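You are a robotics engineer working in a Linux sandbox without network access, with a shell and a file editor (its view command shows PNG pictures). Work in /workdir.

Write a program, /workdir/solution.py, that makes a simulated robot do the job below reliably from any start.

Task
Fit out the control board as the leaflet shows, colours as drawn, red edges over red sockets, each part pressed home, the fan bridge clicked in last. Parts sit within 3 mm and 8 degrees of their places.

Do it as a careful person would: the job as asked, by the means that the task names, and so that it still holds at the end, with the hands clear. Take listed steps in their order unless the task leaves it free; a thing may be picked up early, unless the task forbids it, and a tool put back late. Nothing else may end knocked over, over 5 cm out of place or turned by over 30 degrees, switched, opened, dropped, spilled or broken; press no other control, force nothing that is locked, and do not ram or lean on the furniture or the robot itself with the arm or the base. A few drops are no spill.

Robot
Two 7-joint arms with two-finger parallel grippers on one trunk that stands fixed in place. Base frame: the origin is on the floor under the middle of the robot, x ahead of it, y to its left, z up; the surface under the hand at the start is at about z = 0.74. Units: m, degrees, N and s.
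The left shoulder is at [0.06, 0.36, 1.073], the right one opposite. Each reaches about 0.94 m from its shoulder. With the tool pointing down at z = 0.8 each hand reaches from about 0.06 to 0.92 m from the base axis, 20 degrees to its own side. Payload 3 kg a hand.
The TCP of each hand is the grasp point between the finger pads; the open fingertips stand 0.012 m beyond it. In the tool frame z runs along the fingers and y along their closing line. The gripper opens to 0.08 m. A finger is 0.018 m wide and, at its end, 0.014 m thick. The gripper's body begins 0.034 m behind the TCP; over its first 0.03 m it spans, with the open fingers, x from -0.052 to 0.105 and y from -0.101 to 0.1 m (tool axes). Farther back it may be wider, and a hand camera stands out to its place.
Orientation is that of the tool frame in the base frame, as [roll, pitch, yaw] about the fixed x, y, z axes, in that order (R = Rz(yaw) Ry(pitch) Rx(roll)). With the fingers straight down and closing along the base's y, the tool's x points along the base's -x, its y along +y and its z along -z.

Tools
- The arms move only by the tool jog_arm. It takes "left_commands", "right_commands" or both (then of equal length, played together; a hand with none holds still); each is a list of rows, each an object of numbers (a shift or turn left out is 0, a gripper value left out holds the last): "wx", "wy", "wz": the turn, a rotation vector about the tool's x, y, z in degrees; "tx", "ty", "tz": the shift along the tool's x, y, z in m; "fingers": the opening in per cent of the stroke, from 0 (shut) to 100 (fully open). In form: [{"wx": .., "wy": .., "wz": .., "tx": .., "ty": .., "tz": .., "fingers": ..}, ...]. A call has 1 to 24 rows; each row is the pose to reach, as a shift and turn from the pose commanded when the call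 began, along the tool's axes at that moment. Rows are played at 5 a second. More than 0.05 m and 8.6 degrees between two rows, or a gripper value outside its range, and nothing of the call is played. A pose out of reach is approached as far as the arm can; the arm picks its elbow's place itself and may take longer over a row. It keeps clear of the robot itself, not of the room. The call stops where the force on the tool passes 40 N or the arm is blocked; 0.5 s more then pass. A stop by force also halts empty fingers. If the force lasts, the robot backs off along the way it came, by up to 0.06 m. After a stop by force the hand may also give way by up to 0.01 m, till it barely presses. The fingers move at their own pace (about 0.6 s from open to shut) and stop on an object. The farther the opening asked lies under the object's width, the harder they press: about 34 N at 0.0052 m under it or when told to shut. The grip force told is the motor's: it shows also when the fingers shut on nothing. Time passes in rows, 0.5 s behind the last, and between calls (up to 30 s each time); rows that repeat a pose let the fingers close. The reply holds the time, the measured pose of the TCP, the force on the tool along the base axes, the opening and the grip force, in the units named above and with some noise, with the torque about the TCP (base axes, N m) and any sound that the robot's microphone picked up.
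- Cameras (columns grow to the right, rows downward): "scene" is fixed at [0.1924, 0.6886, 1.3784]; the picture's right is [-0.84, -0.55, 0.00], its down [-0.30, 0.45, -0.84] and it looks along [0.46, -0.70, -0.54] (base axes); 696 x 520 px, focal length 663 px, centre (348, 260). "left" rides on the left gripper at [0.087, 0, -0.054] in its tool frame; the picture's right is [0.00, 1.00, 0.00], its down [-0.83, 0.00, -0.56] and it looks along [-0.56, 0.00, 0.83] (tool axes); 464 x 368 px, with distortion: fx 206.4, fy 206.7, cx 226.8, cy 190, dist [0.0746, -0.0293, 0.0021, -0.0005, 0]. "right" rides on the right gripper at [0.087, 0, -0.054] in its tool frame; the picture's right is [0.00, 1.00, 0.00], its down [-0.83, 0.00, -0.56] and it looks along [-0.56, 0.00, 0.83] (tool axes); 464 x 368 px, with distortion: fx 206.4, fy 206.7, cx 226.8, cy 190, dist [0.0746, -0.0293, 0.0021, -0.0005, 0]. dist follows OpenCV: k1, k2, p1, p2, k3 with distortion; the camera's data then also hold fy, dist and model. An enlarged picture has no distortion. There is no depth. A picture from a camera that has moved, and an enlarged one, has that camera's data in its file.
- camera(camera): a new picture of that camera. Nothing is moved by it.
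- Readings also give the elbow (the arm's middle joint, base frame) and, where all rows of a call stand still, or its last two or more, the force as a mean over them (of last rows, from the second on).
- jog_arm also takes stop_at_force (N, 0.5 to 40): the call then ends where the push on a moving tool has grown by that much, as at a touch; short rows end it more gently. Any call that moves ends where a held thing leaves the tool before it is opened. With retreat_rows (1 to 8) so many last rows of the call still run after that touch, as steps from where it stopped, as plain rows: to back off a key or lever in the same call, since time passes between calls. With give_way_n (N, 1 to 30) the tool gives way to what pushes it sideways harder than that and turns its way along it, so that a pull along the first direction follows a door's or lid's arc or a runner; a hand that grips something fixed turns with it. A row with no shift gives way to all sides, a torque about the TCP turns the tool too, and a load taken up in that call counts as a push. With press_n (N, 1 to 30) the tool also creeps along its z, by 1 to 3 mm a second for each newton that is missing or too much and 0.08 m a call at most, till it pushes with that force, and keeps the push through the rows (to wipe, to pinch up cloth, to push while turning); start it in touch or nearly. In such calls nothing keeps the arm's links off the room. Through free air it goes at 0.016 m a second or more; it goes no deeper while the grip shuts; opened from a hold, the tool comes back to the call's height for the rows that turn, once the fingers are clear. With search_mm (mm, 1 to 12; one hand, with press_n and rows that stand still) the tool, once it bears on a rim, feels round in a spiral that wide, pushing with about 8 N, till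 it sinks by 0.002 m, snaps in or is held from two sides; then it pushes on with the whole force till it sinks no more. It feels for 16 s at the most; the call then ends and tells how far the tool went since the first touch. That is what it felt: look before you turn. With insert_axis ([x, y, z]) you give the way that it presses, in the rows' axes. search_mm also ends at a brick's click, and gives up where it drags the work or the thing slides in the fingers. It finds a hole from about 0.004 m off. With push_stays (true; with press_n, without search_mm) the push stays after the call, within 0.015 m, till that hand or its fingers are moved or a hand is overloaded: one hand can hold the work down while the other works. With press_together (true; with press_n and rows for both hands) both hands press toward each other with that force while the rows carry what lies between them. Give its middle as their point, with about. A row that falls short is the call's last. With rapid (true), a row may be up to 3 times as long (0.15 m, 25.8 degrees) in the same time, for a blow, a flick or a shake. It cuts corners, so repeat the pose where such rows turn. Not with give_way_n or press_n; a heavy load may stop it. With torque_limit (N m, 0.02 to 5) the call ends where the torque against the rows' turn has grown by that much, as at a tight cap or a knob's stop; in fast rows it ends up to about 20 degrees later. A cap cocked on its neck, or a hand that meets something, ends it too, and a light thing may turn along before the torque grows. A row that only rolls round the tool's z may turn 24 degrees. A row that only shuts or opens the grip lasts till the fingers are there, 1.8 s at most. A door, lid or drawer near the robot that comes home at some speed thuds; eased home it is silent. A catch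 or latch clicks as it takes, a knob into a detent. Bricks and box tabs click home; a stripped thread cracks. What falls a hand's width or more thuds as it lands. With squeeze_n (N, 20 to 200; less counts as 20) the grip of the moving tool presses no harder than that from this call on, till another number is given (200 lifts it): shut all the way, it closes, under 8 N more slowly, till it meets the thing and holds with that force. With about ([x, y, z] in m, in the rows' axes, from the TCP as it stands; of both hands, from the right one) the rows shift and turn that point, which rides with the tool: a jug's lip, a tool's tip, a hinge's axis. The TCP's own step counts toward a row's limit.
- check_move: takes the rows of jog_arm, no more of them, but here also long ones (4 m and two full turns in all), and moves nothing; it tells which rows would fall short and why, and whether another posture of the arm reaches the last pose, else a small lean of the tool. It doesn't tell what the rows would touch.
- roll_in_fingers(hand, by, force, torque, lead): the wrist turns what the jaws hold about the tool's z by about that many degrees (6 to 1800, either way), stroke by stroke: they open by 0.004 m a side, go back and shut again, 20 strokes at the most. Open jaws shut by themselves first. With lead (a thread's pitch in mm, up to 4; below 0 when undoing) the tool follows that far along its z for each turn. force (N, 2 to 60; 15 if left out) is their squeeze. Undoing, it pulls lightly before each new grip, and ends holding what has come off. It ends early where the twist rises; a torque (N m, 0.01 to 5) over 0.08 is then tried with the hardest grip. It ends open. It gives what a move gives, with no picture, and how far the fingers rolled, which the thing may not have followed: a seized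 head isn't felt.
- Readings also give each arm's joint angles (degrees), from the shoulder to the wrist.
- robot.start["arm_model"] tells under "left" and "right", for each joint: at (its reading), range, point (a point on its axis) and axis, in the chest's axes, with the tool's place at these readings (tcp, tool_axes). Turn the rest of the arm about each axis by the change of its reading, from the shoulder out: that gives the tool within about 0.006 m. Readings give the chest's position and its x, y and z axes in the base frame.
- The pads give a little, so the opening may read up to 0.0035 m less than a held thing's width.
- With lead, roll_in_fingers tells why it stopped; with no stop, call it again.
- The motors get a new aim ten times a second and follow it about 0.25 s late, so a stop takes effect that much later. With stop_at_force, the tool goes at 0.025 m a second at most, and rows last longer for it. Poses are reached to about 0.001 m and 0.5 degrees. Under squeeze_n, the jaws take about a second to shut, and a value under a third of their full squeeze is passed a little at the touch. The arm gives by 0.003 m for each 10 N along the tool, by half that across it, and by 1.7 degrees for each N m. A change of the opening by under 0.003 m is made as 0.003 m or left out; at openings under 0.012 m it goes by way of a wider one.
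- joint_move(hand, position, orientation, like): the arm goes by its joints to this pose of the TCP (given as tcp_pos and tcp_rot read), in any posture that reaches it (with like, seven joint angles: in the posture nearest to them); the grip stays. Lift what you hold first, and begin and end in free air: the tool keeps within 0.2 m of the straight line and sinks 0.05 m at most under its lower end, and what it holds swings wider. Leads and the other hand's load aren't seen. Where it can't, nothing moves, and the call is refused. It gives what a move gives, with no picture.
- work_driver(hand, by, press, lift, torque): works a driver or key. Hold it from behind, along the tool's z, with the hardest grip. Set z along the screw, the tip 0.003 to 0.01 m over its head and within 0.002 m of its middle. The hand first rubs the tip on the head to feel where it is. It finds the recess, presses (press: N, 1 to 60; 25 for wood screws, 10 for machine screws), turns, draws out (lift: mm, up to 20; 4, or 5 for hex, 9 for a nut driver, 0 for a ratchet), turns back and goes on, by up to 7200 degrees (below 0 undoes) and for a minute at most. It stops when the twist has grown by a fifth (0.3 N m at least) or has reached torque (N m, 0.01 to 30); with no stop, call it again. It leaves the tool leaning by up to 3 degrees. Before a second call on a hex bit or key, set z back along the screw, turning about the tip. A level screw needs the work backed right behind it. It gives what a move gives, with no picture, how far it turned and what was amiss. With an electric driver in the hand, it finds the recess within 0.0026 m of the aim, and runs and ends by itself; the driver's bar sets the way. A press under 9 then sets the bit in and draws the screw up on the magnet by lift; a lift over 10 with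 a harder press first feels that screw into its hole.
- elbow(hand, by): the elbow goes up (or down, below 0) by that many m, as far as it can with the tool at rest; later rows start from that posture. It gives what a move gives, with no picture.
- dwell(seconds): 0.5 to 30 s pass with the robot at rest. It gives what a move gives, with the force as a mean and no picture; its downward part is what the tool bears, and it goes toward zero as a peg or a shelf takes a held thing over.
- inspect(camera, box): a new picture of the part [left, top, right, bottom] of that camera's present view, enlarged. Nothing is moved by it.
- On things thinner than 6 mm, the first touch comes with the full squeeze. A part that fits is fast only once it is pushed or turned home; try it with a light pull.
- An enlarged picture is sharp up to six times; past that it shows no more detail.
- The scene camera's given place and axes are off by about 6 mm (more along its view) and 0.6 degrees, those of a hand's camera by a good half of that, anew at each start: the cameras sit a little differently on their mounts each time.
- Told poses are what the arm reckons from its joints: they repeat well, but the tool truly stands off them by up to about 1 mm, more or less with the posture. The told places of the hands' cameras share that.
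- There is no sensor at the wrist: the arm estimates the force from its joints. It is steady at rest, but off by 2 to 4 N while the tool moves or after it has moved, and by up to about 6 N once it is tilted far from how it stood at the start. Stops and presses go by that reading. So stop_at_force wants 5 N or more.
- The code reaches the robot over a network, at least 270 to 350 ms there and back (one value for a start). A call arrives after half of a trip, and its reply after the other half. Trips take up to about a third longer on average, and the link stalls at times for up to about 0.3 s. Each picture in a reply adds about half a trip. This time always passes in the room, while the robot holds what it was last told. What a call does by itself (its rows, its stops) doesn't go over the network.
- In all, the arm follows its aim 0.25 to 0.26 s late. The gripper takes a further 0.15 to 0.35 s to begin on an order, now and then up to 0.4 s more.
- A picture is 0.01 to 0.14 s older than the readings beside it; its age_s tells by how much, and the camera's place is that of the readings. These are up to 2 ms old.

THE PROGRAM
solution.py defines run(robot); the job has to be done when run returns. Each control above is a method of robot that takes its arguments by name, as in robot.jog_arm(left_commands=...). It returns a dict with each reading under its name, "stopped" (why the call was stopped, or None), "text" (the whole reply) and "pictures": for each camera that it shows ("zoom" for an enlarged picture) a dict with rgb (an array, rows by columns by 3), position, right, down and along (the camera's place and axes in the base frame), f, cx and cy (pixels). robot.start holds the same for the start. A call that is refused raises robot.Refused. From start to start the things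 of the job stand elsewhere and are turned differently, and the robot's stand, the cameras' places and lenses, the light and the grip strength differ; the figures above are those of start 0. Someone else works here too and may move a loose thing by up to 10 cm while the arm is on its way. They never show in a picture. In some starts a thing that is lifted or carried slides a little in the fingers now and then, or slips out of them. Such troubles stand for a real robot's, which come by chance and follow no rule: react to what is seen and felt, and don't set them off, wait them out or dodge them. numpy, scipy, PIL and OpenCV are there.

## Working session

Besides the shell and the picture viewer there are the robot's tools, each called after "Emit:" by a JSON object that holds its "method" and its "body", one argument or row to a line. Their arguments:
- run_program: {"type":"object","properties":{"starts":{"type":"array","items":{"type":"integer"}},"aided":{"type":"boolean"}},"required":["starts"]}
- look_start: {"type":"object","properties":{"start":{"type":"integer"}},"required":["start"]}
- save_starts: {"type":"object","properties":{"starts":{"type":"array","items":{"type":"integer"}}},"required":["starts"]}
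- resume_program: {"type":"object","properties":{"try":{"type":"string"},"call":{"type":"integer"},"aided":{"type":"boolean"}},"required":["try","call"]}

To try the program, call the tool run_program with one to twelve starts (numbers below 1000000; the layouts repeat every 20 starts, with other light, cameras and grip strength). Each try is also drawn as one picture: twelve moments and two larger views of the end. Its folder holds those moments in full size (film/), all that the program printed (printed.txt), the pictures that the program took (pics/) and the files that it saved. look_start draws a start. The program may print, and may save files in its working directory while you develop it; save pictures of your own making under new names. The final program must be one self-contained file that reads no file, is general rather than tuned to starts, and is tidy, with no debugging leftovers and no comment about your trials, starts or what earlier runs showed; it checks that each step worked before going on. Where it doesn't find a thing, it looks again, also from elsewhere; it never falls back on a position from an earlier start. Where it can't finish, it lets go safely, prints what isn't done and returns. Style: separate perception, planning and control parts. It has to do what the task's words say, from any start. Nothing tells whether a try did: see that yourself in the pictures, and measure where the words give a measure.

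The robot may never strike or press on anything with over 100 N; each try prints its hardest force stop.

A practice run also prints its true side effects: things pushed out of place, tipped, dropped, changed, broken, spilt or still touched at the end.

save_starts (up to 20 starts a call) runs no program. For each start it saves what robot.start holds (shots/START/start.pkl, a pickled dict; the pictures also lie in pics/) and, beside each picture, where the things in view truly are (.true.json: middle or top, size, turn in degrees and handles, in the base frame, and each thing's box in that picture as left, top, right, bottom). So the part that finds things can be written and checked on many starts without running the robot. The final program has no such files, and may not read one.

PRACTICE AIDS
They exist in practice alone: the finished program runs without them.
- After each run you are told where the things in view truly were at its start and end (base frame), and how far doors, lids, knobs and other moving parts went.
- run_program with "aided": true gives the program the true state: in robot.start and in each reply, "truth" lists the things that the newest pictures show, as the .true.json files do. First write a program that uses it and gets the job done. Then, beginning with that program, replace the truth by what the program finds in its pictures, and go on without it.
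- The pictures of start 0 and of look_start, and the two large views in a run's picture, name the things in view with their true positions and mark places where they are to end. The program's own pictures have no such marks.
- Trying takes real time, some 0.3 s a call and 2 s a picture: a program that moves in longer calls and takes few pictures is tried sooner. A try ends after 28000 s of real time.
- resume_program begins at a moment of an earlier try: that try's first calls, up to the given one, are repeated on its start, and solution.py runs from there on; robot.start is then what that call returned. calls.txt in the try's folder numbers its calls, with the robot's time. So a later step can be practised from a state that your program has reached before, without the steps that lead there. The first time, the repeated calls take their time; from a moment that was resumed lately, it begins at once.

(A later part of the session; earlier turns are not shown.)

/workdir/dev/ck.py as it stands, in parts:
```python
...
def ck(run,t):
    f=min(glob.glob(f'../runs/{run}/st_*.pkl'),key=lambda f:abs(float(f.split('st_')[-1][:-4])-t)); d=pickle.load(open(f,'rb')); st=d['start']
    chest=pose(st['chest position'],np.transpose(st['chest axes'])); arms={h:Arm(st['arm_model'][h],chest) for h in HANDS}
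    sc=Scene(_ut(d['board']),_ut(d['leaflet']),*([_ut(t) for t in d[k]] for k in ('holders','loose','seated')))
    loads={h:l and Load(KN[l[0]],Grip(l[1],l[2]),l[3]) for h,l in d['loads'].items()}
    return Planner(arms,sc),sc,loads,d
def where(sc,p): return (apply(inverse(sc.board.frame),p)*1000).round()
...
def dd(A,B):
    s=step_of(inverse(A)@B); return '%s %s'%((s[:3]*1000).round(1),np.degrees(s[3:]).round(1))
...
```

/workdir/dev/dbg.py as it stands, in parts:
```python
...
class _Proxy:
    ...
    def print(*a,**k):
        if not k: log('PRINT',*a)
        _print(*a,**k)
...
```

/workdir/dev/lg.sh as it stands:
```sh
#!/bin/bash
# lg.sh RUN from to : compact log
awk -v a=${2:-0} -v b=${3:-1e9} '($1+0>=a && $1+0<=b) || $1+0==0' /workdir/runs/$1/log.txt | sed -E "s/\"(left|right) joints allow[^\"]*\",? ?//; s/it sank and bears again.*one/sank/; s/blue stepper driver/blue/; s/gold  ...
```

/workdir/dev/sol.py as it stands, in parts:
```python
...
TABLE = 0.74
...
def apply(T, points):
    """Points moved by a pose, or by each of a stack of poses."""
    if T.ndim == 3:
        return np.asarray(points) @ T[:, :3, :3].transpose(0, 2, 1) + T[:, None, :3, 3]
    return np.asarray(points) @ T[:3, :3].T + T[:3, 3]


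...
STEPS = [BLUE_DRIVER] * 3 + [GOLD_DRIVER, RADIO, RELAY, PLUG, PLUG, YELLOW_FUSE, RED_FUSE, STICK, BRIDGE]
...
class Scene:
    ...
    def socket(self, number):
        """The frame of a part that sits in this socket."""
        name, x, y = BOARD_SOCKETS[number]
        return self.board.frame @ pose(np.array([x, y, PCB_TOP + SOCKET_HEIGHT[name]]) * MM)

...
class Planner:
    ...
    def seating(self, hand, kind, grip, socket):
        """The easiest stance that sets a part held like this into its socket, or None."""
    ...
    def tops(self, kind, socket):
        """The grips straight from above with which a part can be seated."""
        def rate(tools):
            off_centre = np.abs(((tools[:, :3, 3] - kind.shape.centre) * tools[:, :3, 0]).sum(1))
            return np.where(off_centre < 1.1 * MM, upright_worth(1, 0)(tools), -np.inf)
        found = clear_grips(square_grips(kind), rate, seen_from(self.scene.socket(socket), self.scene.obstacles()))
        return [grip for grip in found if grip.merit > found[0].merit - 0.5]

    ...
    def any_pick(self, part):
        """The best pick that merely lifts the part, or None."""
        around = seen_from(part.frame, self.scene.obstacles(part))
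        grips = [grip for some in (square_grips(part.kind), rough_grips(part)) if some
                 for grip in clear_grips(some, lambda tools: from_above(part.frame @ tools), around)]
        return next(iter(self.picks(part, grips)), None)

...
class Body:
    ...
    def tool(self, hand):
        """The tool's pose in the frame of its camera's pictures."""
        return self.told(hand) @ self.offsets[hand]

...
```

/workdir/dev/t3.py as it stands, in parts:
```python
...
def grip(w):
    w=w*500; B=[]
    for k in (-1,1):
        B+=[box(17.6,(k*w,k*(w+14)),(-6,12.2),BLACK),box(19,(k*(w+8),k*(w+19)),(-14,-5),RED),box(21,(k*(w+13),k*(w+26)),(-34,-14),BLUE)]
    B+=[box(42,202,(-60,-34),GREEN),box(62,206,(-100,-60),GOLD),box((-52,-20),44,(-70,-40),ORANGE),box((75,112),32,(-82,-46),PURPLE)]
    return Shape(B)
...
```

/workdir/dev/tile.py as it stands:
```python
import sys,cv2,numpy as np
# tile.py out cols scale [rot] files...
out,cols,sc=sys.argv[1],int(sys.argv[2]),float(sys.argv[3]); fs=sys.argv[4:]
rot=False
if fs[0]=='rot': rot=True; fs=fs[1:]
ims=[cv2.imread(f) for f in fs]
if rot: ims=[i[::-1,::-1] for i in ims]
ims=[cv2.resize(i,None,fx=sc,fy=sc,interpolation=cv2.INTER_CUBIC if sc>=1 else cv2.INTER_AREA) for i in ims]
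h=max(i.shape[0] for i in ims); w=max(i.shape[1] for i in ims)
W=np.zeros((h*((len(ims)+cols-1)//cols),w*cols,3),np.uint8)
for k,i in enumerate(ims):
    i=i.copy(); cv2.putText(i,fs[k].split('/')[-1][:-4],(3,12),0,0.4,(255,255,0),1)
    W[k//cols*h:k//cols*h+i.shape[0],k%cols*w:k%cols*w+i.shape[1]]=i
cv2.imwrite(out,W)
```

View /workdir/v/a.png

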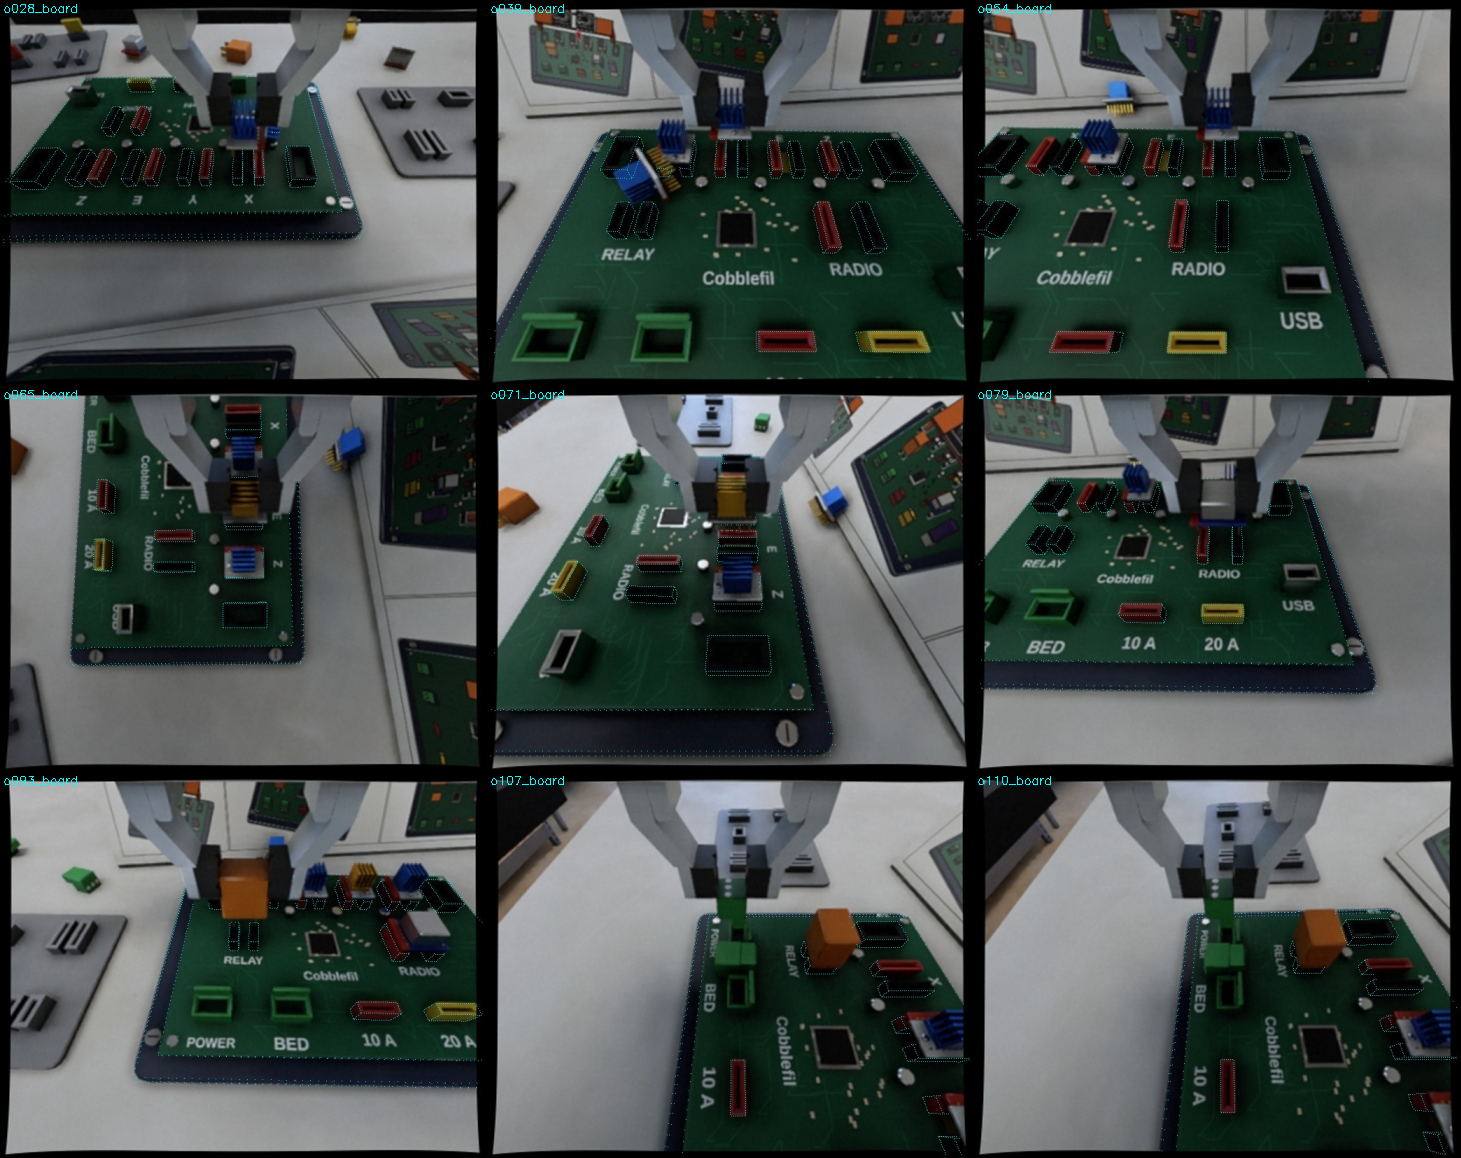

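```bash
cd /workdir; dev/lg.sh 035_start108 630 900 190; ls runs/035_start108/o04*jpg runs/035_start108/o05[0-3]*jpg | tr '\n' ' '; cat src/50_body.py
```

```text
 630.5   press NOCLICK 25 [] [-0.3  1.5  0.1] [ 0.   0.3 -0.2] 0.0112
 633.0   press NOCLICK 3 [] [-0.2  1.5  0.2] [-0.1  0.3 -0.1] 0.0112
 637.1   conf OK o040 s0.86 c0.84 [ 0.2  0.6 -0.3] [0.5 0.6 0. ] T err [-0.1 -1.1  0.3] tilt 0/1
 637.1 PICK blue right w25.8 lean22 own134 m-2.16 at [11.2  3.8 -2.2] close [-0.24  0.95  0.22]
 671.1   conf FAIL o041 s0.19 c0.63 [0. 0. 0.] [-0.  0. -0.] T err [-0.7 -2.5 -2.7] tilt 90/114
 674.0 PRINT Trouble: the blue is no longer where it was.
 674.0 SURVEY 3
 721.9   identify o042_id None None None
 735.1   identify o043_id None None None
 746.6   identify o044_id blue [-57.  17.  32.] T err [ 0.1 -1.2 -0.6] tilt 90/90
 746.6 surveyed; missing [] holders 2 leaflet [ 18. 123.   0.]
 746.6 PICK blue right w23.0 lean15 own105 m-0.03 at [10.7  0.   6.5] close [ 0. -1.  0.]
 761.3   conf OK o045 s0.90 c0.82 [ 1.2 -0.9 -0.1] [ 0.1  0.3 -0.5] T err [-0.5 -1.7  0.6] tilt 90/89
 766.6   closed right 0.0224 30.3 [-0.4, -0.5, -2.0]
 768.4    play right {} ['heard: pop'] [-0.9, -0.7, -0.4]
 769.6   hand OK o046 s0.91 c0.83 [-0.  -0.3  0. ] [ 0.4 -0.4 -0.6] T err [-1.  -0.7  0.4] tilt 90/90
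 769.6 PASS right top w12.2 tip6.5 close[-1.  0.  0.] m1.00 z0.84
 777.3   hand OK o047 s0.89 c0.81 [-0.1  0.  -0.1] [-0.1 -0.   0. ] T err [-0.6 -1.1  0.8] tilt 54/53
 784.5   conf OK o048 s0.82 c0.85 [-0.6  1.1 -0.6] [ 0.6  0.3 -0.4] T err [ 1.3 -2.6 -0.2] tilt 54/53
 794.2   closed left 0.0112 29.8 [-1.7, 1.8, 3.7]
 803.3   hand OK o049 s0.93 c0.80 [-0.3  0.1  0.2] [-1.1  0.  -0.5] T err [ 0.7 -2.6 -0.3] tilt 53/52
 809.5 DROP blue
 812.6   SLIP at [ 39.  37. 102.]
 812.6 PRINT Trouble: the blue slipped out of the fingers.
 812.6 SURVEY 4
 866.0   identify o050_id blue [39. 36. 31.] T err [-0.5 -1.   0.4] tilt 0/1
 866.0 surveyed; missing [] holders 2 leaflet [ 22. 123.   0.]
 866.0 PICK blue right w12.2 lean1 own0 m-0.32 at [ 0.   0.  18.7] close [-1.  0.  0.]
 876.0   conf OK o051 s0.76 c0.83 [ 0.4  0.9 -0.7] [ 0.6 -0.5 -0.1] T err [ 0.4 -1.4 -0.3] tilt 0/1
 881.8   closed right 0.0112 30.8 [-0.6, 0.3, -0.8]
 884.9   hand OK o052 s0.74 c0.77 [-0.5  0.   0.2] [-1.6  0.7 -0.1] T err [ 0.7 -1.   0.4] tilt 0/2
 884.9 SEAT right 3
 892.5   hand OK o053 s0.81 c0.74 [ 0. -0.  0.] [ 0.  -0.2  0.2] T err [ 0.5 -1.5 -0.2] tilt 2/0
 892.5   board o054_board [0.1 0.8 0.5] [-0.1 -0.1 -0. ] s0.83
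runs/035_start108/o040_conf.jpg runs/035_start108/o041_conf.jpg runs/035_start108/o042_id.jpg runs/035_start108/o043_id.jpg runs/035_start108/o044_id.jpg runs/035_start108/o045_conf.jpg runs/035_start108/o046_hand.jpg runs/035_start108/o047_hand.jpg runs/035_start108/o048_conf.jpg runs/035_start108/o049_hand.jpg runs/035_start108/o050_id.jpg runs/035_start108/o051_conf.jpg runs/035_start108/o052_hand.jpg runs/035_start108/o053_hand.jpg 

# ======================================================================================
# Control: readings and plain moves
# ======================================================================================

@dataclass
class Load:
    """What a hand holds, and the opening that it read when it took hold."""
    kind: Kind
    grip: Grip
    reading: float
    tries: int = 0


def row_of(step):
    return dict(zip(("tx", "ty", "tz", "wx", "wy", "wz"), np.r_[step[:3], np.degrees(step[3:])].tolist()))


class Body:
    def __init__(self, robot):
        self.robot, self.reading = robot, robot.start
        chest = pose(robot.start["chest position"], np.transpose(robot.start["chest axes"]))
        self.arms = {hand: Arm(robot.start["arm_model"][hand], chest) for hand in HANDS}
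        self.offsets = dict.fromkeys(HANDS, np.eye(4))
        self.loads = dict.fromkeys(HANDS)

    def told(self, hand):
        return pose(self.reading[f"{hand}_tcp_pos"], turn("xyz", self.reading[f"{hand}_tcp_rot"]))

    def tool(self, hand):
        """The tool's pose in the frame of its camera's pictures."""
        return self.told(hand) @ self.offsets[hand]

    def posture(self, hand):
        return np.radians(self.reading[f"{hand}_joint angles"])

    def width(self, hand):
        return self.reading[f"{hand}_width"]

    def pull(self, hand):
        """The force that draws the tool down."""
        return -self.reading[f"{hand}_contact_force"][2]

    def held(self, hand):
        """The pose of the part in a hand."""
        return self.tool(hand) @ inverse(self.loads[hand].grip.tool)

    def picture(self, hand, point, size, correction):
        if point is None:
            picture = self.robot.camera(camera=hand)["pictures"][hand]
        else:
            lens = self.robot.start["pictures"][hand]
            x, y, depth = apply(inverse(self.tool(hand) @ MOUNT @ correction), point)
            whole = np.array(np.shape(lens["rgb"])[1::-1])
            half = whole / 2 * np.clip(lens["f"] * size / depth / whole[1], 0.17, 1)
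            middle = np.array([x, y]) / depth * lens["f"] * (1 + lens["dist"][0] * (x * x + y * y) / depth ** 2)
            middle = np.clip(middle + [lens["cx"], lens["cy"]], half, whole - half)
            corners = np.rint(np.r_[middle - half, middle + half]).astype(int).tolist()
            picture = self.robot.inspect(camera=hand, box=corners)["pictures"]["zoom"]
        camera = pose(picture["position"], axes(picture["down"], picture["along"]))
        self.offsets[hand] = inverse(self.told(hand)) @ camera @ inverse(MOUNT)
        return picture

    def play(self, hand, rows, **options):
        """Plays rows; tells whether they ran to their end."""
        try:
            self.reading = self.robot.jog_arm(**{f"{hand}_commands": rows}, **options)
        except self.robot.Refused as refusal:
            raise Trouble(f"a move of the {hand} hand was refused: {refusal}") from None
        return not self.reading["stopped"]

    def jog(self, hand, target, opening=None, pace=0.04, **options):
        """Moves the tool straight to a pose, at most pace metres a row; tells whether it got there."""
        step = step_of(inverse(self.tool(hand)) @ target)
        count = min(24, int(max(np.linalg.norm(step[:3]) / pace, np.degrees(np.linalg.norm(step[3:])) / 7)) + 1)
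        rows = [row_of(step * (n + 1) / count) for n in range(count)]
        if opening is not None:
            rows = [dict(row, fingers=min(100.0, 100 * opening / STROKE)) for row in rows]
        return self.play(hand, rows, **options) and distance(self.tool(hand)[:3, 3], target[:3, 3]) < 4 * MM

    def rock(self, hand, lift):
        """Rocks the held part from side to side while it is raised by this much; tells whether nothing stopped it."""
        swings = ROCKING * np.array([0.5, 1] + [1, 0, -1, -1, 0, 1] * 3 + [1, 0.5, 0, 0])
        poses = [shifted(rocked(self.held(hand), degrees) @ self.loads[hand].grip.tool, lift * min(n / 6, 1) * UP)
                 for n, degrees in enumerate(swings)]
        return self.play(hand, [row_of(step_of(inverse(self.tool(hand)) @ target)) for target in poses])

    def set_fingers(self, hand, opening):
        self.play(hand, [{"fingers": min(100.0, 100 * opening / STROKE)}] * 2)

    def release(self, hand, opening):
        """Opens the fingers to this width, or wider where they still bear on something."""
        self.loads[hand] = None
        for wider in (0, 4, 8, 14):
            self.set_fingers(hand, opening + wider * MM)
            if self.reading[f"{hand}_grip_force"] < 5:
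                return

    def press(self, hand, force, **options):
        """Brings the push straight down to this force; tells whether something clicked home."""
        down = (-UP @ self.tool(hand)[:3, :3]).tolist()
        self.play(hand, [{"tz": 0.0}] * 8, press_n=force, insert_axis=down, **options)
        return any(line.startswith("heard") and ("snap" in line or "click" in line) for line in self.reading["text"].splitlines())

    def swing(self, hand, posture):
        """Goes to a posture by the joints; tells whether it got there."""
        target = self.arms[hand].forward(posture)[0][0]
        orientation = Rotation.from_matrix(target[:3, :3]).as_euler("xyz", degrees=True)
        try:
            self.reading = self.robot.joint_move(hand=hand, position=target[:3, 3].tolist(),
                                                 orientation=orientation.tolist(), like=np.degrees(posture).tolist())
        except self.robot.Refused:
            return False
        return not self.reading["stopped"]
```

```bash
cd /workdir; cat runs/03[35]_*/log.txt runs/029_*/log.txt | grep -o "heard[^']*'" | sort | uniq -c; for f in runs/03[35]_*/log.txt runs/029_*/log.txt; do awk -v f=$f '/PICK/{p=$3" "$4} /heard: pop/{print p}' $f; done | sort | uniq -c; cat src/32_eyes.py
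```

```text
      1 heard: pop'
      3 heard: thud'
      1 heard: thud, thud'
      1 blue stepper


class Eyes:
    """Turns the pictures of the hands' cameras into poses; it never moves the robot."""

    def __init__(self, body, scene):
        self.body, self.scene = body, scene
        self.corrections = dict.fromkeys(HANDS, np.eye(4))
        self.balances = dict.fromkeys(HANDS, np.ones(3))
        self.finders = {kind: Finder(kind.shape) for kind in set(STEPS)}

    def plain(self, hand, point=None, size=None):
        """The camera's whole picture, or one of about this size round a point."""
        picture = self.body.picture(hand, point, size, self.corrections[hand])
        return View(picture, self.corrections[hand], self.balances[hand])

    def look(self, hand, point=None, size=None, known=()):
        """A picture in which the grippers and the known things are noted."""
        view = self.plain(hand, point, size)
        for shape in (fingers(self.body.width(hand)), Shape(PALM.boxes[:2])):
            view.block(shape, self.body.tool(hand))
        for thing in gripper_at(self.body.tool(OTHER[hand]), self.body.width(OTHER[hand])):
            view.block(thing.shape, thing.frame)
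        self.note(view, known)
        return view

    def centred(self, hand, point, size):
        """An enlarged picture of the unknown thing that lies about toward a point, and a point toward its middle."""
        for _ in range(3):
            view = self.look(hand, point, size, self.scene.things())
            eye, patches = view.camera[:3, 3], patches_toward(view, point, 0.6 * size)
            if not patches:
                return None, point
            aims = [eye + unit(patch.point - eye) * distance(point, eye) for patch in patches]
            off = np.linalg.norm(aims - point, axis=1) / size
            best = np.argmax([patch.vivid + 0.1 * patch.areas[BLACK] for patch in patches] * np.exp(-(off / 0.3) ** 2))
            point = aims[best]
            if off[best] < 0.15:
                break
        return view, point

    def note(self, view, things):
        for thing in things:
            if thing is self.scene.board and view.f > 300:
                expect_board(view, thing)
            elif thing in self.scene.holders:
                view.expect(thing.shape, thing.frame, 4 * MM, [BLACK])
            else:
                view.expect(thing.shape, thing.frame, (10 if thing is self.scene.leaflet else 2.5) * MM)

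    def place_leaflet(self, views):
        if views:
            frame, agreement = find_leaflet(views, self.scene.board)
            if agreement > 0.45 or self.scene.leaflet is None:
                self.scene.leaflet = Thing(LEAFLET, frame)

    def place_holders(self, named_views):
        self.scene.holders = []
        for side in HANDS:
            views = [copy.copy(view) for view in named_views.get(side, [])]
            for view in views:
                view.expected, view.hidden_by = view.expected.copy(), []
                self.note(view, [self.scene.board, self.scene.leaflet])
            if views:
                frame, clearness = find_holder(views, self.scene.board.frame @ pose([-0.25 * SIDE[side], -0.02, 0]), 0.16, 42)
                if clearness > 0.4:
                    self.scene.holders.append(Thing(holder_shape(side), frame))

    def fit_board(self, view):
        """The board's pose as this view has it, or None where it does not show clearly."""
        board, reaches = self.scene.board, (24, 16, 10, 8, 5, 4, 3, 2, 2)
        hold = held_near(board.frame, np.array([4, 4, 2]) * MM, np.array([0.1, 0.1, 1]))
        frames = [fit_shape([view], board.shape, board.frame, reaches[first:], hold)[0] for first in (0, 2, 4, 6)]
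        supports = [edge_support([view], board.shape, [frame])[0] for frame in frames]
        return frames[np.argmax(supports)] if max(supports) > 0.55 else None

    def read_board(self, view):
        """The socket for each step of the leaflet, going by the colours on the board."""
        def share(number, colour, points):
            pixels = view.pixels(points, self.scene.socket(number))
            return sample(view.colours[..., colour], pixels[None]).mean()

        numbers = {name: [n for n, socket in enumerate(BOARD_SOCKETS) if socket[0] == name] for name in SOCKET_HEIGHT}
        patch, rim = lattice((-2, 2), (-8, 8), -SOCKET_HEIGHT["driver"], 2), lattice((-9, 9), (-2, 2), 0, 2)
        numbers["driver"].sort(key=lambda n: share(n, GOLD, patch) > 0.3)
        numbers["fuse"].sort(key=lambda n: share(n, RED, rim) - share(n, GOLD, rim))
        colours = [GOLD, RED] if numbers["fuse"][0] < numbers["fuse"][1] else [RED, GOLD]
        self.scene.board.shape = board_shape(colours)
        return [n for name in SOCKET_HEIGHT for n in numbers[name]]

    def confirm(self, kind, view, frame, shift, degrees):
        """A part's pose near the one expected, or None if the view does not bear one out."""
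        match = self.finders[kind].near(view, frame, held_near(frame, np.asarray(shift), degrees))
        return match if match.good else None

    def in_hand(self, kind, view, tool, expected, own=True):
        """The pose of a part between the fingers, also where it has slid or turned there, or None.

        The view is that of the hand's own camera, or else that of the other hand, which places it less exactly.
        """
        def hold(frame):
            return held_near(frame, np.array([1.2, 0.6, 1.2] if own else [2, 2, 2]) * MM, np.array([1.5, 3, 1.5]), tool)

        def moved(x, z, by=0):
            return tool @ pose(np.array([x, 0, z]) * MM, turn("y", by)) @ inverse(tool) @ expected

        def bettered(best, rivals, support):
            rivals = [match for match in rivals if match.support > support and match.score > best.score]
            return max(rivals, key=lambda match: match.score + 0.2 * match.support, default=best)

        finder = self.finders[kind]
        best = finder.near(view, expected, hold(expected), 2 if own else 4)
        if best.support < 0.85:
            down, sight = unit(-tool[2, [0, 2]] + [0, 0.3]), unit(expected[:3, 3] - view.camera[:3, 3])
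            frames = [moved(*by * down) for by in (4, 8)] + [shifted(expected, by * MM * sight) for by in (-9, -4.5, 5)]
            best = bettered(best, [finder.near(view, frame, hold(frame), 1) for frame in frames], best.support + 0.06)
        if best.support < 0.8:
            frames = [moved(x, z, by) for x, z in ((0, 0), (5, 0), (-5, 0), (0, 5), (0, -5)) for by in (0, -15, 15, -35, 35)]
            rivals = [finder.refine([view], frame, (20, 14, 9, 6, 4, 3, 2), hold(frame)) for frame in frames]
            best = bettered(best, rivals, np.clip(0.75, best.support + 0.08, best.support + 0.25))
        if best.support < 0.7:
            rivals = [finder.near(view, frame, hold(frame), 1) for frame in finder.twins(best.frame)]
            rivals.append(finder.search([view], apply(expected, kind.shape.centre)))
            best = bettered(best, rivals, np.clip(0.75, best.support + 0.15, best.support + 0.25))
        unmoved = alike(best.frame, expected, 1.6 * MM, 3) and best.support > max(0.35, 0.62 - best.colour)
        return best if best.good or unmoved else None

    def identify(self, views, aims, kinds):
        """The part that two close views show, each toward its own point, or None."""
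        rays, areas, near = [], 0, aims[-1]
        for view, aim in zip(views, aims):
            patches = patches_toward(view, aim, 0.07 if kinds == [BRIDGE] else 0.018)
            middle = np.average([patch.point for patch in patches], 0, [patch.areas.sum() for patch in patches])
            rays.append((view.camera[:3, 3], unit(middle - view.camera[:3, 3])))
            areas = areas + sum(patch.areas for patch in patches)
        across = [np.eye(3) - np.outer(along, along) for _, along in rays]
        prior = np.diag([0.02, 0.02, 5 if kinds == [BRIDGE] else 0.02])
        middle = np.linalg.solve(sum(across) + prior, sum(a @ eye for a, (eye, _) in zip(across, rays)) + prior @ near)
        found = [(self.finders[kind].search(views, middle, TABLE), kind) for kind in kinds if areas[kind.colour] > 20e-6]
        found = [(match.score * kind.shape.radius, match, kind) for match, kind in found
                 if match.good and match.support > max(0.5, 1.12 - match.colour)]
        if not found:
            return None
        _, match, kind = max(found, key=lambda entry: entry[0])
        return part_at(kind, settled(kind, match.frame))


def expect_board(view, board):
    """Notes the board in a close view; a plug that lies on it is told from it by its brighter green."""
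    view.expect(board.shape, board.frame, 2.5 * MM, [BLACK, GREEN], painted=True)
    bare = (view.expected[..., NONE] == 0) & (view.expected[..., GREEN] > 0) & (view.colours[..., GREEN] > 0.5)
    if bare.any():
        green = cv2.GaussianBlur(view.rgb[..., 1] - view.rgb[..., 2], (0, 0), 1)
        view.expected[bare & (green > 1.9 * np.median(green[bare])), GREEN] = 0


def settled(kind, frame):
    """A measured pose, put right on the table where it all but touches it."""
    above = apply(frame, kind.shape.corners)[:, 2].min() - TABLE
    return shifted(frame, -above * UP) if above < 1.8 * MM else frame


def patches_toward(view, point, within):
    """The sightings that lie about on the line of sight to a point."""
    eye = view.camera[:3, 3]
    return [patch for patch in sightings(view)
            if np.linalg.norm(np.cross(patch.point - eye, unit(point - eye))) < within]


def came_along(holder, before, after):
    """Whether a holder's plate looks more alike in two views if it is taken to have risen between them."""
    def contrast(view, points):
        pixels = view.pixels(points)
        clear = sample(cv2.erode(view.open, np.ones((25, 25))), pixels) * view.inside(pixels)
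        return sample((view.blurred(2) - view.blurred(7)).mean(2), pixels), clear > 0.99

    def likeness(lift):
        second, clear = contrast(after, plate + lift * UP)
        return unit(first[clear & shown]) @ unit(second[clear & shown])

    plate = apply(holder.frame, lattice((-84, 84), (-59, 59), 4, 1))[None]
    first, shown = contrast(before, plate)
    return max(map(likeness, np.arange(5, 19) * MM)) > max(map(likeness, np.arange(-3, 3) * MM)) + 0.15


def still_there(views, part):
    """False if the views show bare table where the part lay."""
    shares = []
    for view in views:
        mask = (view.silhouette(part.shape, part.frame) >= 0) & (view.open > 0)
        if mask.sum() > 30:
            shares.append(standing_out(view).max(2)[mask].mean())
    return max(shares, default=1) > 0.12
```

```bash
cd /workdir/dev; export OMP_NUM_THREADS=1; cat > t51.py <<'E'
from ck import *
import sys
for run,t in (('035_start113',435.6),('035_start113',498.4),('035_start113',1123.4)):
    pl,sc,loads,d=ck(run,t)
    n=len(sc.seated); kind=STEPS[n]; socket=d['sockets'][n]
    print('seated',[dd(sc.socket(s),p.frame) for p,s in zip(sc.seated,d['sockets'])], 'leaflet',where(sc,sc.leaflet.frame[:3,3]),sc.board.frame[:3,3])
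    for top in pl.tops(kind,socket): print('  top',(top.tool[:3,3]*1000).round(1),top.tool[:3,1].round(1),round(top.width*1000,1),round(top.merit,2), pl.seating('left',kind,top,socket) is not None, pl.seating('right',kind,top,socket) is not None)
    for part in [p for p in sc.loose if p.kind is kind]:
      print(run,t,kind.name,where(sc,part.middle), part.frame[2,:3].round(2), 'low',(apply(part.frame,part.shape.corners)[:,2].min()-TABLE)*1000)
      for f in (pl.direct_pick,pl.passing_pick,lambda p,s: pl.any_pick(p)):
        p=f(part,socket)
        print('  ',p and (round(p.merit,2),(p.grip.tool[:3,3]*1000).round(1),p.grip.tool[:3,2].round(2),p.grip.width))
E
python t51.py; cd ..; dev/lg.sh 035_start113 400 460 170
```

```text
seated ['[-0. -0. -0.] [-0.  0.  0.]'] leaflet [ -7. 173.   0.] [ 0.64 -0.1   0.74]
035_start113 435.6 blue stepper driver [ -66. -199.    9.] [ 0.96  0.   -0.27] low 0.0
   None
   None
   (np.float64(0.43), array([11.2,  0. , 16. ]), array([-0.97,  0.  ,  0.26]), np.float64(0.012750000000000001))
035_start113 435.6 blue stepper driver [-4. 34. 32.] [ 0.85 -0.33  0.42] low 18.11719029643566
   None
   None
   (np.float64(0.31), array([12.5,  0. , 18.2]), array([-0.97,  0.  , -0.26]), np.float64(0.012750000000000001))
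seated ['[-0. -0. -0.] [-0.  0.  0.]'] leaflet [ -7. 173.   0.] [ 0.64 -0.1   0.74]
035_start113 498.4 blue stepper driver [-4. 34. 32.] [ 0.85 -0.33  0.42] low 18.11719029643566
   None
   None
   (np.float64(0.31), array([12.5,  0. , 18.2]), array([-0.97,  0.  , -0.26]), np.float64(0.012750000000000001))
035_start113 498.4 blue stepper driver [185.  -5.   9.] [ 0.96  0.   -0.27] low 0.0
   None
   None
   (np.float64(0.45), array([11.2,  0. , 16. ]), array([-0.97,  0.  ,  0.26]), np.float64(0.012750000000000001))
seated ['[-0. -0. -0.] [-0.  0.  0.]'] leaflet [ -7. 173.   0.] [ 0.64 -0.1   0.74]
035_start113 1123.4 blue stepper driver [-4. 34. 32.] [ 0.85 -0.33  0.42] low 18.11719029643566
   None
   None
   (np.float64(0.31), array([12.5,  0. , 18.2]), array([-0.97,  0.  , -0.26]), np.float64(0.012750000000000001))
035_start113 1123.4 blue stepper driver [150.  66.   9.] [ 0.97  0.   -0.26] low 0.0
   None
   None
   (np.float64(0.45), array([11.2,  0. , 16. ]), array([-0.97,  0.  ,  0.26]), np.float64(0.012750000000000001))
 402.8   hand OK o024 s0.90 c0.78 [-0.1  0.2 -0.6] [-1.5  0.1 -0.4] T err [ 3.2 -0.6 -0.4] tilt 53/51
 402.8 SEAT left 0
 413.1   hand OK o025 s0.86 c0.75 [-0.   0.1 -0.1] [0.3 0.1 0.4] T err [ 2.8 -1.  -1.2] tilt 1/0
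 413.1   board o026_board [-1.8  1.9 -0.2] [-0.1  0.2  0.3] s0.84
 427.1   press CLICK 25 ['search_mm'] [-1.2  2.1 -0.7] [ 1.1 -0.1  0.2] 0.0112
 429.5   press NOCLICK 25 [] [-1.2  3.2 -1.6] [ 1.3 -0.1  0.2] 0.0112
 432.0   press NOCLICK 3 [] [-1.3  3.2 -1.5] [ 1.3 -0.1  0.2] 0.0112
 435.6   conf OK o027 s0.84 c0.86 [ 0.1  0.3 -0.1] [-0.1  1.  -0.1] T err [ 2.3 -0.1 -0.2] tilt 0/1
 435.6 PICK blue right w12.8 lean1 own105 m-0.87 at [11.2  0.  16. ] close [ 0. -1.  0.]
 449.3   conf OK o028 s0.96 c0.85 [-0.6  0.6 -1.4] [-0.2 -0.5 -0.1] T err [ 0.9 -1.5 -0.4] tilt 106/106
 454.7   closed right 0.012 38.7 [0.3, 0.9, -1.1]
 457.9   hand OK o029 s0.90 c0.79 [ 0.3  0.5 -0.2] [ 0.5  0.5 -0.2] T err [ 1.4 -1.8 -0.4] tilt 106/106
 457.9 PUT right [185.   7.  16.]
```

```bash
cd /workdir; echo == 104; grep -E "fuse|conf|missing" runs/035_start104/log.txt | cut -c1-150 | tail -42 | head -36; echo == 118;  grep -E "fuse|identify|missing" runs/035_start118/log.txt | cut -c1-150 | tail -45 | head -24
```

```text
== 104
2456.8   conf OK o143 s0.93 c0.99 [ 0.3 -0.4 -0.3] [ 0.5 -0.1  0.2] T err [-2.5  1.7  2.3] tilt 90/90
2471.9   identify o144_id yellow fuse [74. 12. 22.] T err [-2.1  1.3  1.8] tilt 90/90
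2471.9 PUSH yellow fuse left [-12. -14.   0.] lean25 m-5.83
2486.6   conf OK o145 s0.90 c0.99 [-1.1  0.2 -0.3] [0.  0.3 0. ] T err [-2.7  0.4  1.9] tilt 90/90
2505.0   identify o146_id yellow fuse [74. 11. 22.] T err [-2.7  1.7  1.8] tilt 90/90
2505.0 PUSH yellow fuse right [-17.   6.   0.] lean0 m-5.78
2520.1   conf FAIL o147 s0.19 c0.17 [0. 0. 0.] [-0.  0. -0.] T err [-2.7  1.7  1.8] tilt 90/90
2522.3 PRINT Trouble: the yellow fuse is no longer where it was.
2573.9   identify o148_id yellow fuse [74. 11. 22.] T err [-2.5  1.6  1.9] tilt 90/90
2573.9 surveyed; missing [] holders 2 leaflet [ 55. 133.   0.]
2573.9 PUSH yellow fuse right [-17.   6.   0.] lean0 m-5.78
2588.8   conf FAIL o149 s0.13 c0.19 [0. 0. 0.] [-0. -0.  0.] T err [-2.5  1.6  1.9] tilt 90/90
2591.1 PRINT Trouble: the yellow fuse is no longer where it was.
2633.9   identify o150_id yellow fuse [73. 11. 22.] T err [-2.6  2.1  1.8] tilt 90/90
2633.9 surveyed; missing [] holders 2 leaflet [ 55. 135.   0.]
2633.9 PUSH yellow fuse right [-17.   6.   0.] lean25 m-5.76
2646.6   conf OK o151 s0.78 c0.99 [0.4 0.3 0.5] [-0.2  0.2  0.6] T err [-2.3  1.5  1.6] tilt 90/90
2665.8   identify o152_id yellow fuse [79. 15. 22.] T err [-2.1  1.6  1.7] tilt 90/90
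2665.8 PUSH yellow fuse right [-12. -14.   0.] lean25 m-5.77
2684.5   conf OK o153 s0.85 c0.99 [ 0.2 -0.2  0.7] [-0.3  0.   0.7] T err [-1.5  1.2  1.9] tilt 90/90
2702.4   identify o154_id yellow fuse [69.  7. 21.] T err [-1.6  1.9  1.4] tilt 90/90
2702.4 PUSH yellow fuse right [-9. 16.  0.] lean32 m-5.77
2712.2   conf OK o155 s0.86 c0.98 [ 0.3 -0.  -0.2] [-1.1  0.1  0. ] T err [-1.9  1.7  1.4] tilt 90/91
2732.5   identify o156_id yellow fuse [69.  8. 21.] T err [-1.5  2.   1.5] tilt 90/90
2732.5 PUSH yellow fuse right [-12.  14.   0.] lean0 m-5.77
2748.1   conf OK o157 s0.90 c0.99 [-0.4  0.3  0.3] [0.3 0.2 0.7] T err [-1.6  1.5  1.7] tilt 90/90
2765.2   identify o158_id yellow fuse [72. 12. 21.] T err [-1.6  2.1  1.2] tilt 90/89
2765.2 PUSH yellow fuse right [-17.   6.   0.] lean0 m-5.78
2783.4   conf FAIL o159 s0.57 c0.22 [0. 0. 0.] [ 0.  0. -0.] T err [-1.6  2.1  1.2] tilt 90/89
2785.6 PRINT Trouble: the yellow fuse is no longer where it was.
2841.7   identify o160_id yellow fuse [72. 12. 21.] T err [-1.8  2.   1.3] tilt 90/90
2841.7 surveyed; missing [] holders 2 leaflet [ 55. 135.   0.]
2841.7 PUSH yellow fuse right [-16.   9.   0.] lean0 m-5.77
2854.2   conf OK o161 s0.91 c0.95 [-0.3  0.4 -0.6] [-0.3  0.3  0.3] T err [-2.4  2.2  1.7] tilt 90/90
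2875.7   identify o162_id yellow fuse [68.  6. 21.] T err [-2.1  1.7  1.3] tilt 90/90
2875.7 PRINT Trouble: no yellow fuse is within reach.
== 118
 535.7   identify o033_id blue stepper driver [ -3. 108.   9.] T err [ 1.4  2.7 -0.1] tilt 106/106
 535.7 surveyed; missing [] holders 2 leaflet [-65. 147.   0.]
 714.2   identify o044_id blue stepper driver [179.  94.   9.] T err [ 0.9  2.6 -0.1] tilt 106/106
 779.8   identify o047_id blue stepper driver [-165. -117.    9.] T err [ 0.8  1.7 -0.1] tilt 106/106
 929.0   identify o054_id blue stepper driver [41. 38. 31.] T err [ 0.6  2.5 -0. ] tilt 0/1
 929.0 surveyed; missing [] holders 2 leaflet [-67. 146.   0.]
1032.3   identify o062_id gold stepper driver [-404.   13.    9.] T err [ 0.5  2.1 -0. ] tilt 106/106
1184.4   identify o069_id None None None
1198.4   identify o070_id gold stepper driver [ 2. 15. 30.] T err [ 0.8  2.3 -0.4] tilt 132/131
1198.4 surveyed; missing [] holders 2 leaflet [-65. 147.   0.]
1387.6   identify o082_id radio module [49. 16. 29.] T err [1.2 1.9 0.2] tilt 105/105
1387.6 surveyed; missing [] holders 2 leaflet [-65. 147.   0.]
1569.3   identify o095_id relay [13. -1. 26.] T err [1.5 2.3 0.2] tilt 90/90
1569.3 surveyed; missing [] holders 2 leaflet [-67. 147.   0.]
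1614.5   identify o098_id relay [186.  13.   8.] T err [ 1.7  2.7 -0. ] tilt 90/90
1827.2   identify o112_id terminal plug [-57. -25.  25.] T err [0.5 1.4 0.5] tilt 90/102
1827.2 surveyed; missing [] holders 2 leaflet [-63. 147.   0.]
1985.7   identify o123_id terminal plug [-400.   13.    7.] T err [0.5 1.  0.3] tilt 90/90
2051.8   identify o126_id terminal plug [-320.    3.   12.] T err [1.2 1.2 0.4] tilt 90/90
2051.8 surveyed; missing [] holders 2 leaflet [-67. 146.   0.]
2170.9   identify o133_id terminal plug [ 5. 11. 26.] T err [ 0.8  2.7 -0.1] tilt 90/90
2170.9 surveyed; missing [] holders 2 leaflet [-65. 147.   0.]
2218.6   identify o136_id terminal plug [186.  14.   8.] T err [ 1.3  1.7 -0.2] tilt 90/90
2311.7 PICK yellow fuse right w5.2 lean0 own0 m1.20 at [-0.   0.  16.3] close [ 0. -1.  0.]
```

```bash
cd /workdir; echo == 103; grep -E "PICK|PUT|PRINT|PUSH|DROP|SEAT|identify|missing|heard" runs/035_start103/log.txt | cut -c1-150 | sed -n 1,48p
```

```text
== 103
  91.2   identify o002_id fan bridge [363.  92.  23.] T err [-0.7 -0.9  0.1] tilt 0/0
 102.2   identify o003_id relay [  25. -167.    8.] T err [-0.6 -1.7 -0. ] tilt 90/90
 115.2   identify o004_id firmware stick [337. -62.  27.] T err [-0.9 -1.7  0.8] tilt 0/0
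 125.7   identify o005_id terminal plug [  69. -153.    7.] T err [-0.9 -1.7  0.3] tilt 90/90
 133.4   identify o006_id blue stepper driver [ 327. -144.    9.] T err [-0.5 -1.6 -0.1] tilt 106/106
 148.9   identify o007_id red fuse [290.  -1.  16.] T err [-0.9 -1.7 -0.3] tilt 0/0
 156.9   identify o008_id yellow fuse [233. -52.  16.] T err [-0.8 -1.5  0.2] tilt 0/0
 167.9   identify o009_id gold stepper driver [26. 85. 12.] T err [-0.6 -1.  -0.3] tilt 63/62
 177.4   identify o010_id radio module [410. -51.  10.] T err [-0.3 -1.3 -0.2] tilt 0/0
 193.5   identify o011_id terminal plug [-109.  112.    7.] T err [-0.3 -2.5  0.3] tilt 90/90
 202.0   identify o012_id blue stepper driver [ -23. -166.    9.] T err [ 0.3 -3.1 -0. ] tilt 106/106
 213.1   identify o013_id blue stepper driver [-290.  111.    9.] T err [ 0.2 -2.8 -0.1] tilt 106/106
 213.1 surveyed; missing [] holders 2 leaflet [-87. 155.   0.]
 213.1 PICK blue stepper driver right w23.0 lean1 own105 m0.14 at [8.2 0.  3.1] close [ 0. -1.  0.]
 280.2 DROP blue stepper driver
 283.5 PRINT Trouble: the blue stepper driver slipped out of the fingers.
 317.3   identify o019_id blue stepper driver [164. -41.   9.] T err [-0.3 -1.4 -0.3] tilt 102/103
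 317.3 surveyed; missing [] holders 2 leaflet [-88. 157.   0.]
 317.3 PICK blue stepper driver right w23.0 lean2 own105 m0.14 at [-8.2  0.   3.1] close [0. 1. 0.]
 350.1 PRINT Trouble: the blue stepper driver has shifted in the fingers.
 388.2 SEAT left 0
 421.5 PICK blue stepper driver right w23.0 lean16 own90 m0.02 at [ 6.5  0.  -2.8] close [ 0. -1.  0.]
 478.6 DROP blue stepper driver
 481.8 PRINT Trouble: the blue stepper driver slipped out of the fingers.
 529.4   identify o034_id None None None
 562.5   identify o035_id None None None
 574.0   identify o036_id None None None
 583.6 surveyed; missing ['blue stepper driver'] holders 2 leaflet [-87. 155.   0.]
 583.6 PICK blue stepper driver left w23.0 lean1 own105 m-0.04 at [ 6.2  0.  -4.7] close [ 0. -1.  0.]
 656.9 SEAT right 1
 725.0 PRINT Trouble: no blue stepper driver is within reach.
 793.0   identify o045_id None None None
 806.4   identify o046_id None None None
 831.7   identify o047_id None None None
 844.9   identify o048_id None None None
 851.8 surveyed; missing ['blue stepper driver'] holders 2 leaflet [-88. 157.   0.]
 851.8 PRINT Trouble: no blue stepper driver is within reach.
 905.8   identify o049_id None None None
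 917.1   identify o050_id None None None
 929.2   identify o051_id None None None
 940.3   identify o052_id None None None
 951.7   identify o053_id None None None
 951.7 surveyed; missing ['blue stepper driver'] holders 2 leaflet [-87. 157.   0.]
 951.7 PRINT Trouble: no blue stepper driver is within reach.
1005.1   identify o054_id None None None
1029.1   identify o055_id None None None
1041.8   identify o056_id None None None
1048.1 surveyed; missing ['blue stepper driver'] holders 2 leaflet [-87. 155.   0.]
```

```bash
cd /workdir; cat /tmp/sub.py; cat runs/036_start205/calls.txt | tail -95 | awk '{printf "%s:%s:%s ", $1,$2,$4}'; echo; ls runs/036_start205/pics/*.png | xargs -n1 basename | tail -32 | tr '\n' ' '
```

```text
def sub(f,a,b):
    s=open(f).read(); assert s.count(a)==1,(f,a,s.count(a)); open(f,'w').write(s.replace(a,b))
def cut(f,a,b,new):
    s=open(f).read(); i=s.index(a); j=s.index(b,i+1) if b else len(s); open(f,'w').write(s[:i]+new+s[j:])
518:1072.3:jog_arm 519:1073.7:jog_arm 520:1074.0:camera 521:1090.9:joint_move 522:1092.5:joint_move 523:1094.0:jog_arm 524:1096.4:jog_arm 525:1098.2:jog_arm 526:1100.1:jog_arm 527:1103.1:joint_move 528:1104.8:jog_arm 529:1105.2:inspect 530:1108.0:joint_move 531:1110.5:joint_move 532:1113.1:joint_move 533:1113.5:inspect 534:1119.3:joint_move 535:1121.7:joint_move 536:1123.3:jog_arm 537:1123.7:camera 538:1125.0:jog_arm 539:1126.8:jog_arm 540:1129.0:jog_arm 541:1130.8:jog_arm 542:1132.1:jog_arm 543:1132.5:camera 544:1136.3:joint_move 545:1139.5:joint_move 546:1142.1:joint_move 547:1142.5:camera 548:1144.8:joint_move 549:1145.1:camera 550:1148.1:joint_move 551:1151.3:joint_move 552:1153.4:jog_arm 553:1153.8:camera 554:1156.3:joint_move 555:1156.8:camera 556:1159.7:joint_move 557:1160.1:camera 558:1162.3:joint_move 559:1162.6:camera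 560:1168.3:joint_move 561:1170.8:joint_move 562:1171.2:inspect 563:1174.0:joint_move 564:1176.6:joint_move 565:1179.1:joint_move 566:1179.5:inspect 567:1184.8:joint_move 568:1187.1:joint_move 569:1188.7:jog_arm 570:1189.0:camera 571:1190.4:jog_arm 572:1192.2:jog_arm 573:1194.4:jog_arm 574:1196.3:jog_arm 575:1197.6:jog_arm 576:1198.0:camera 577:1201.8:joint_move 578:1203.3:joint_move 579:1205.6:joint_move 580:1207.2:joint_move 581:1210.2:joint_move 582:1212.4:joint_move 583:1213.5:joint_move 584:1213.9:camera 585:1216.3:jog_arm 586:1218.7:joint_move 587:1221.0:joint_move 588:1222.1:jog_arm 589:1222.5:inspect 590:1232.0:jog_arm 591:1233.9:jog_arm 592:1236.1:jog_arm 593:1237.8:jog_arm 594:1239.7:jog_arm 595:1242.2:joint_move 596:1244.7:joint_move 597:1245.0:camera 598:1248.3:joint_move 599:1251.0:joint_move 600:1252.8:joint_move 601:1254.8:joint_move 602:1256.4:jog_arm 603:1256.8:camera 604:1257.5:camera 605:1259.1:jog_arm 606:1277.2:jog_arm 607:1279.7:jog_arm 608:1282.2:jog_arm 609:1284.2:jog_arm 610:1286.1:jog_arm 611:1286.5:camera 612:1290.2:joint_move 
538_right.png 544_right.png 549_left.png 551_left.png 555_right.png 557_right.png 560_right.png 562_right.png 564_zoom.png 566_zoom.png 570_right.png 576_right.png 586_zoom.png 590_zoom.png 594_right.png 600_right.png 604_left.png 606_left.png 610_right.png 613_right.png 615_right.png 617_right.png 620_zoom.png 624_zoom.png 628_right.png 634_right.png 642_right.png 648_zoom.png 656_left.png 662_left.png 663_left.png 671_left.png 
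```

```bash
cd /workdir; P=runs/036_start205/pics; python dev/tile.py v/a.png 4 0.8 rot $P/594_right.png $P/600_right.png $P/615_right.png $P/620_zoom.png $P/624_zoom.png $P/628_right.png $P/634_right.png $P/642_right.png $P/648_zoom.png $P/656_left.png $P/662_left.png $P/671_left.png
```

```text
(no output)
```

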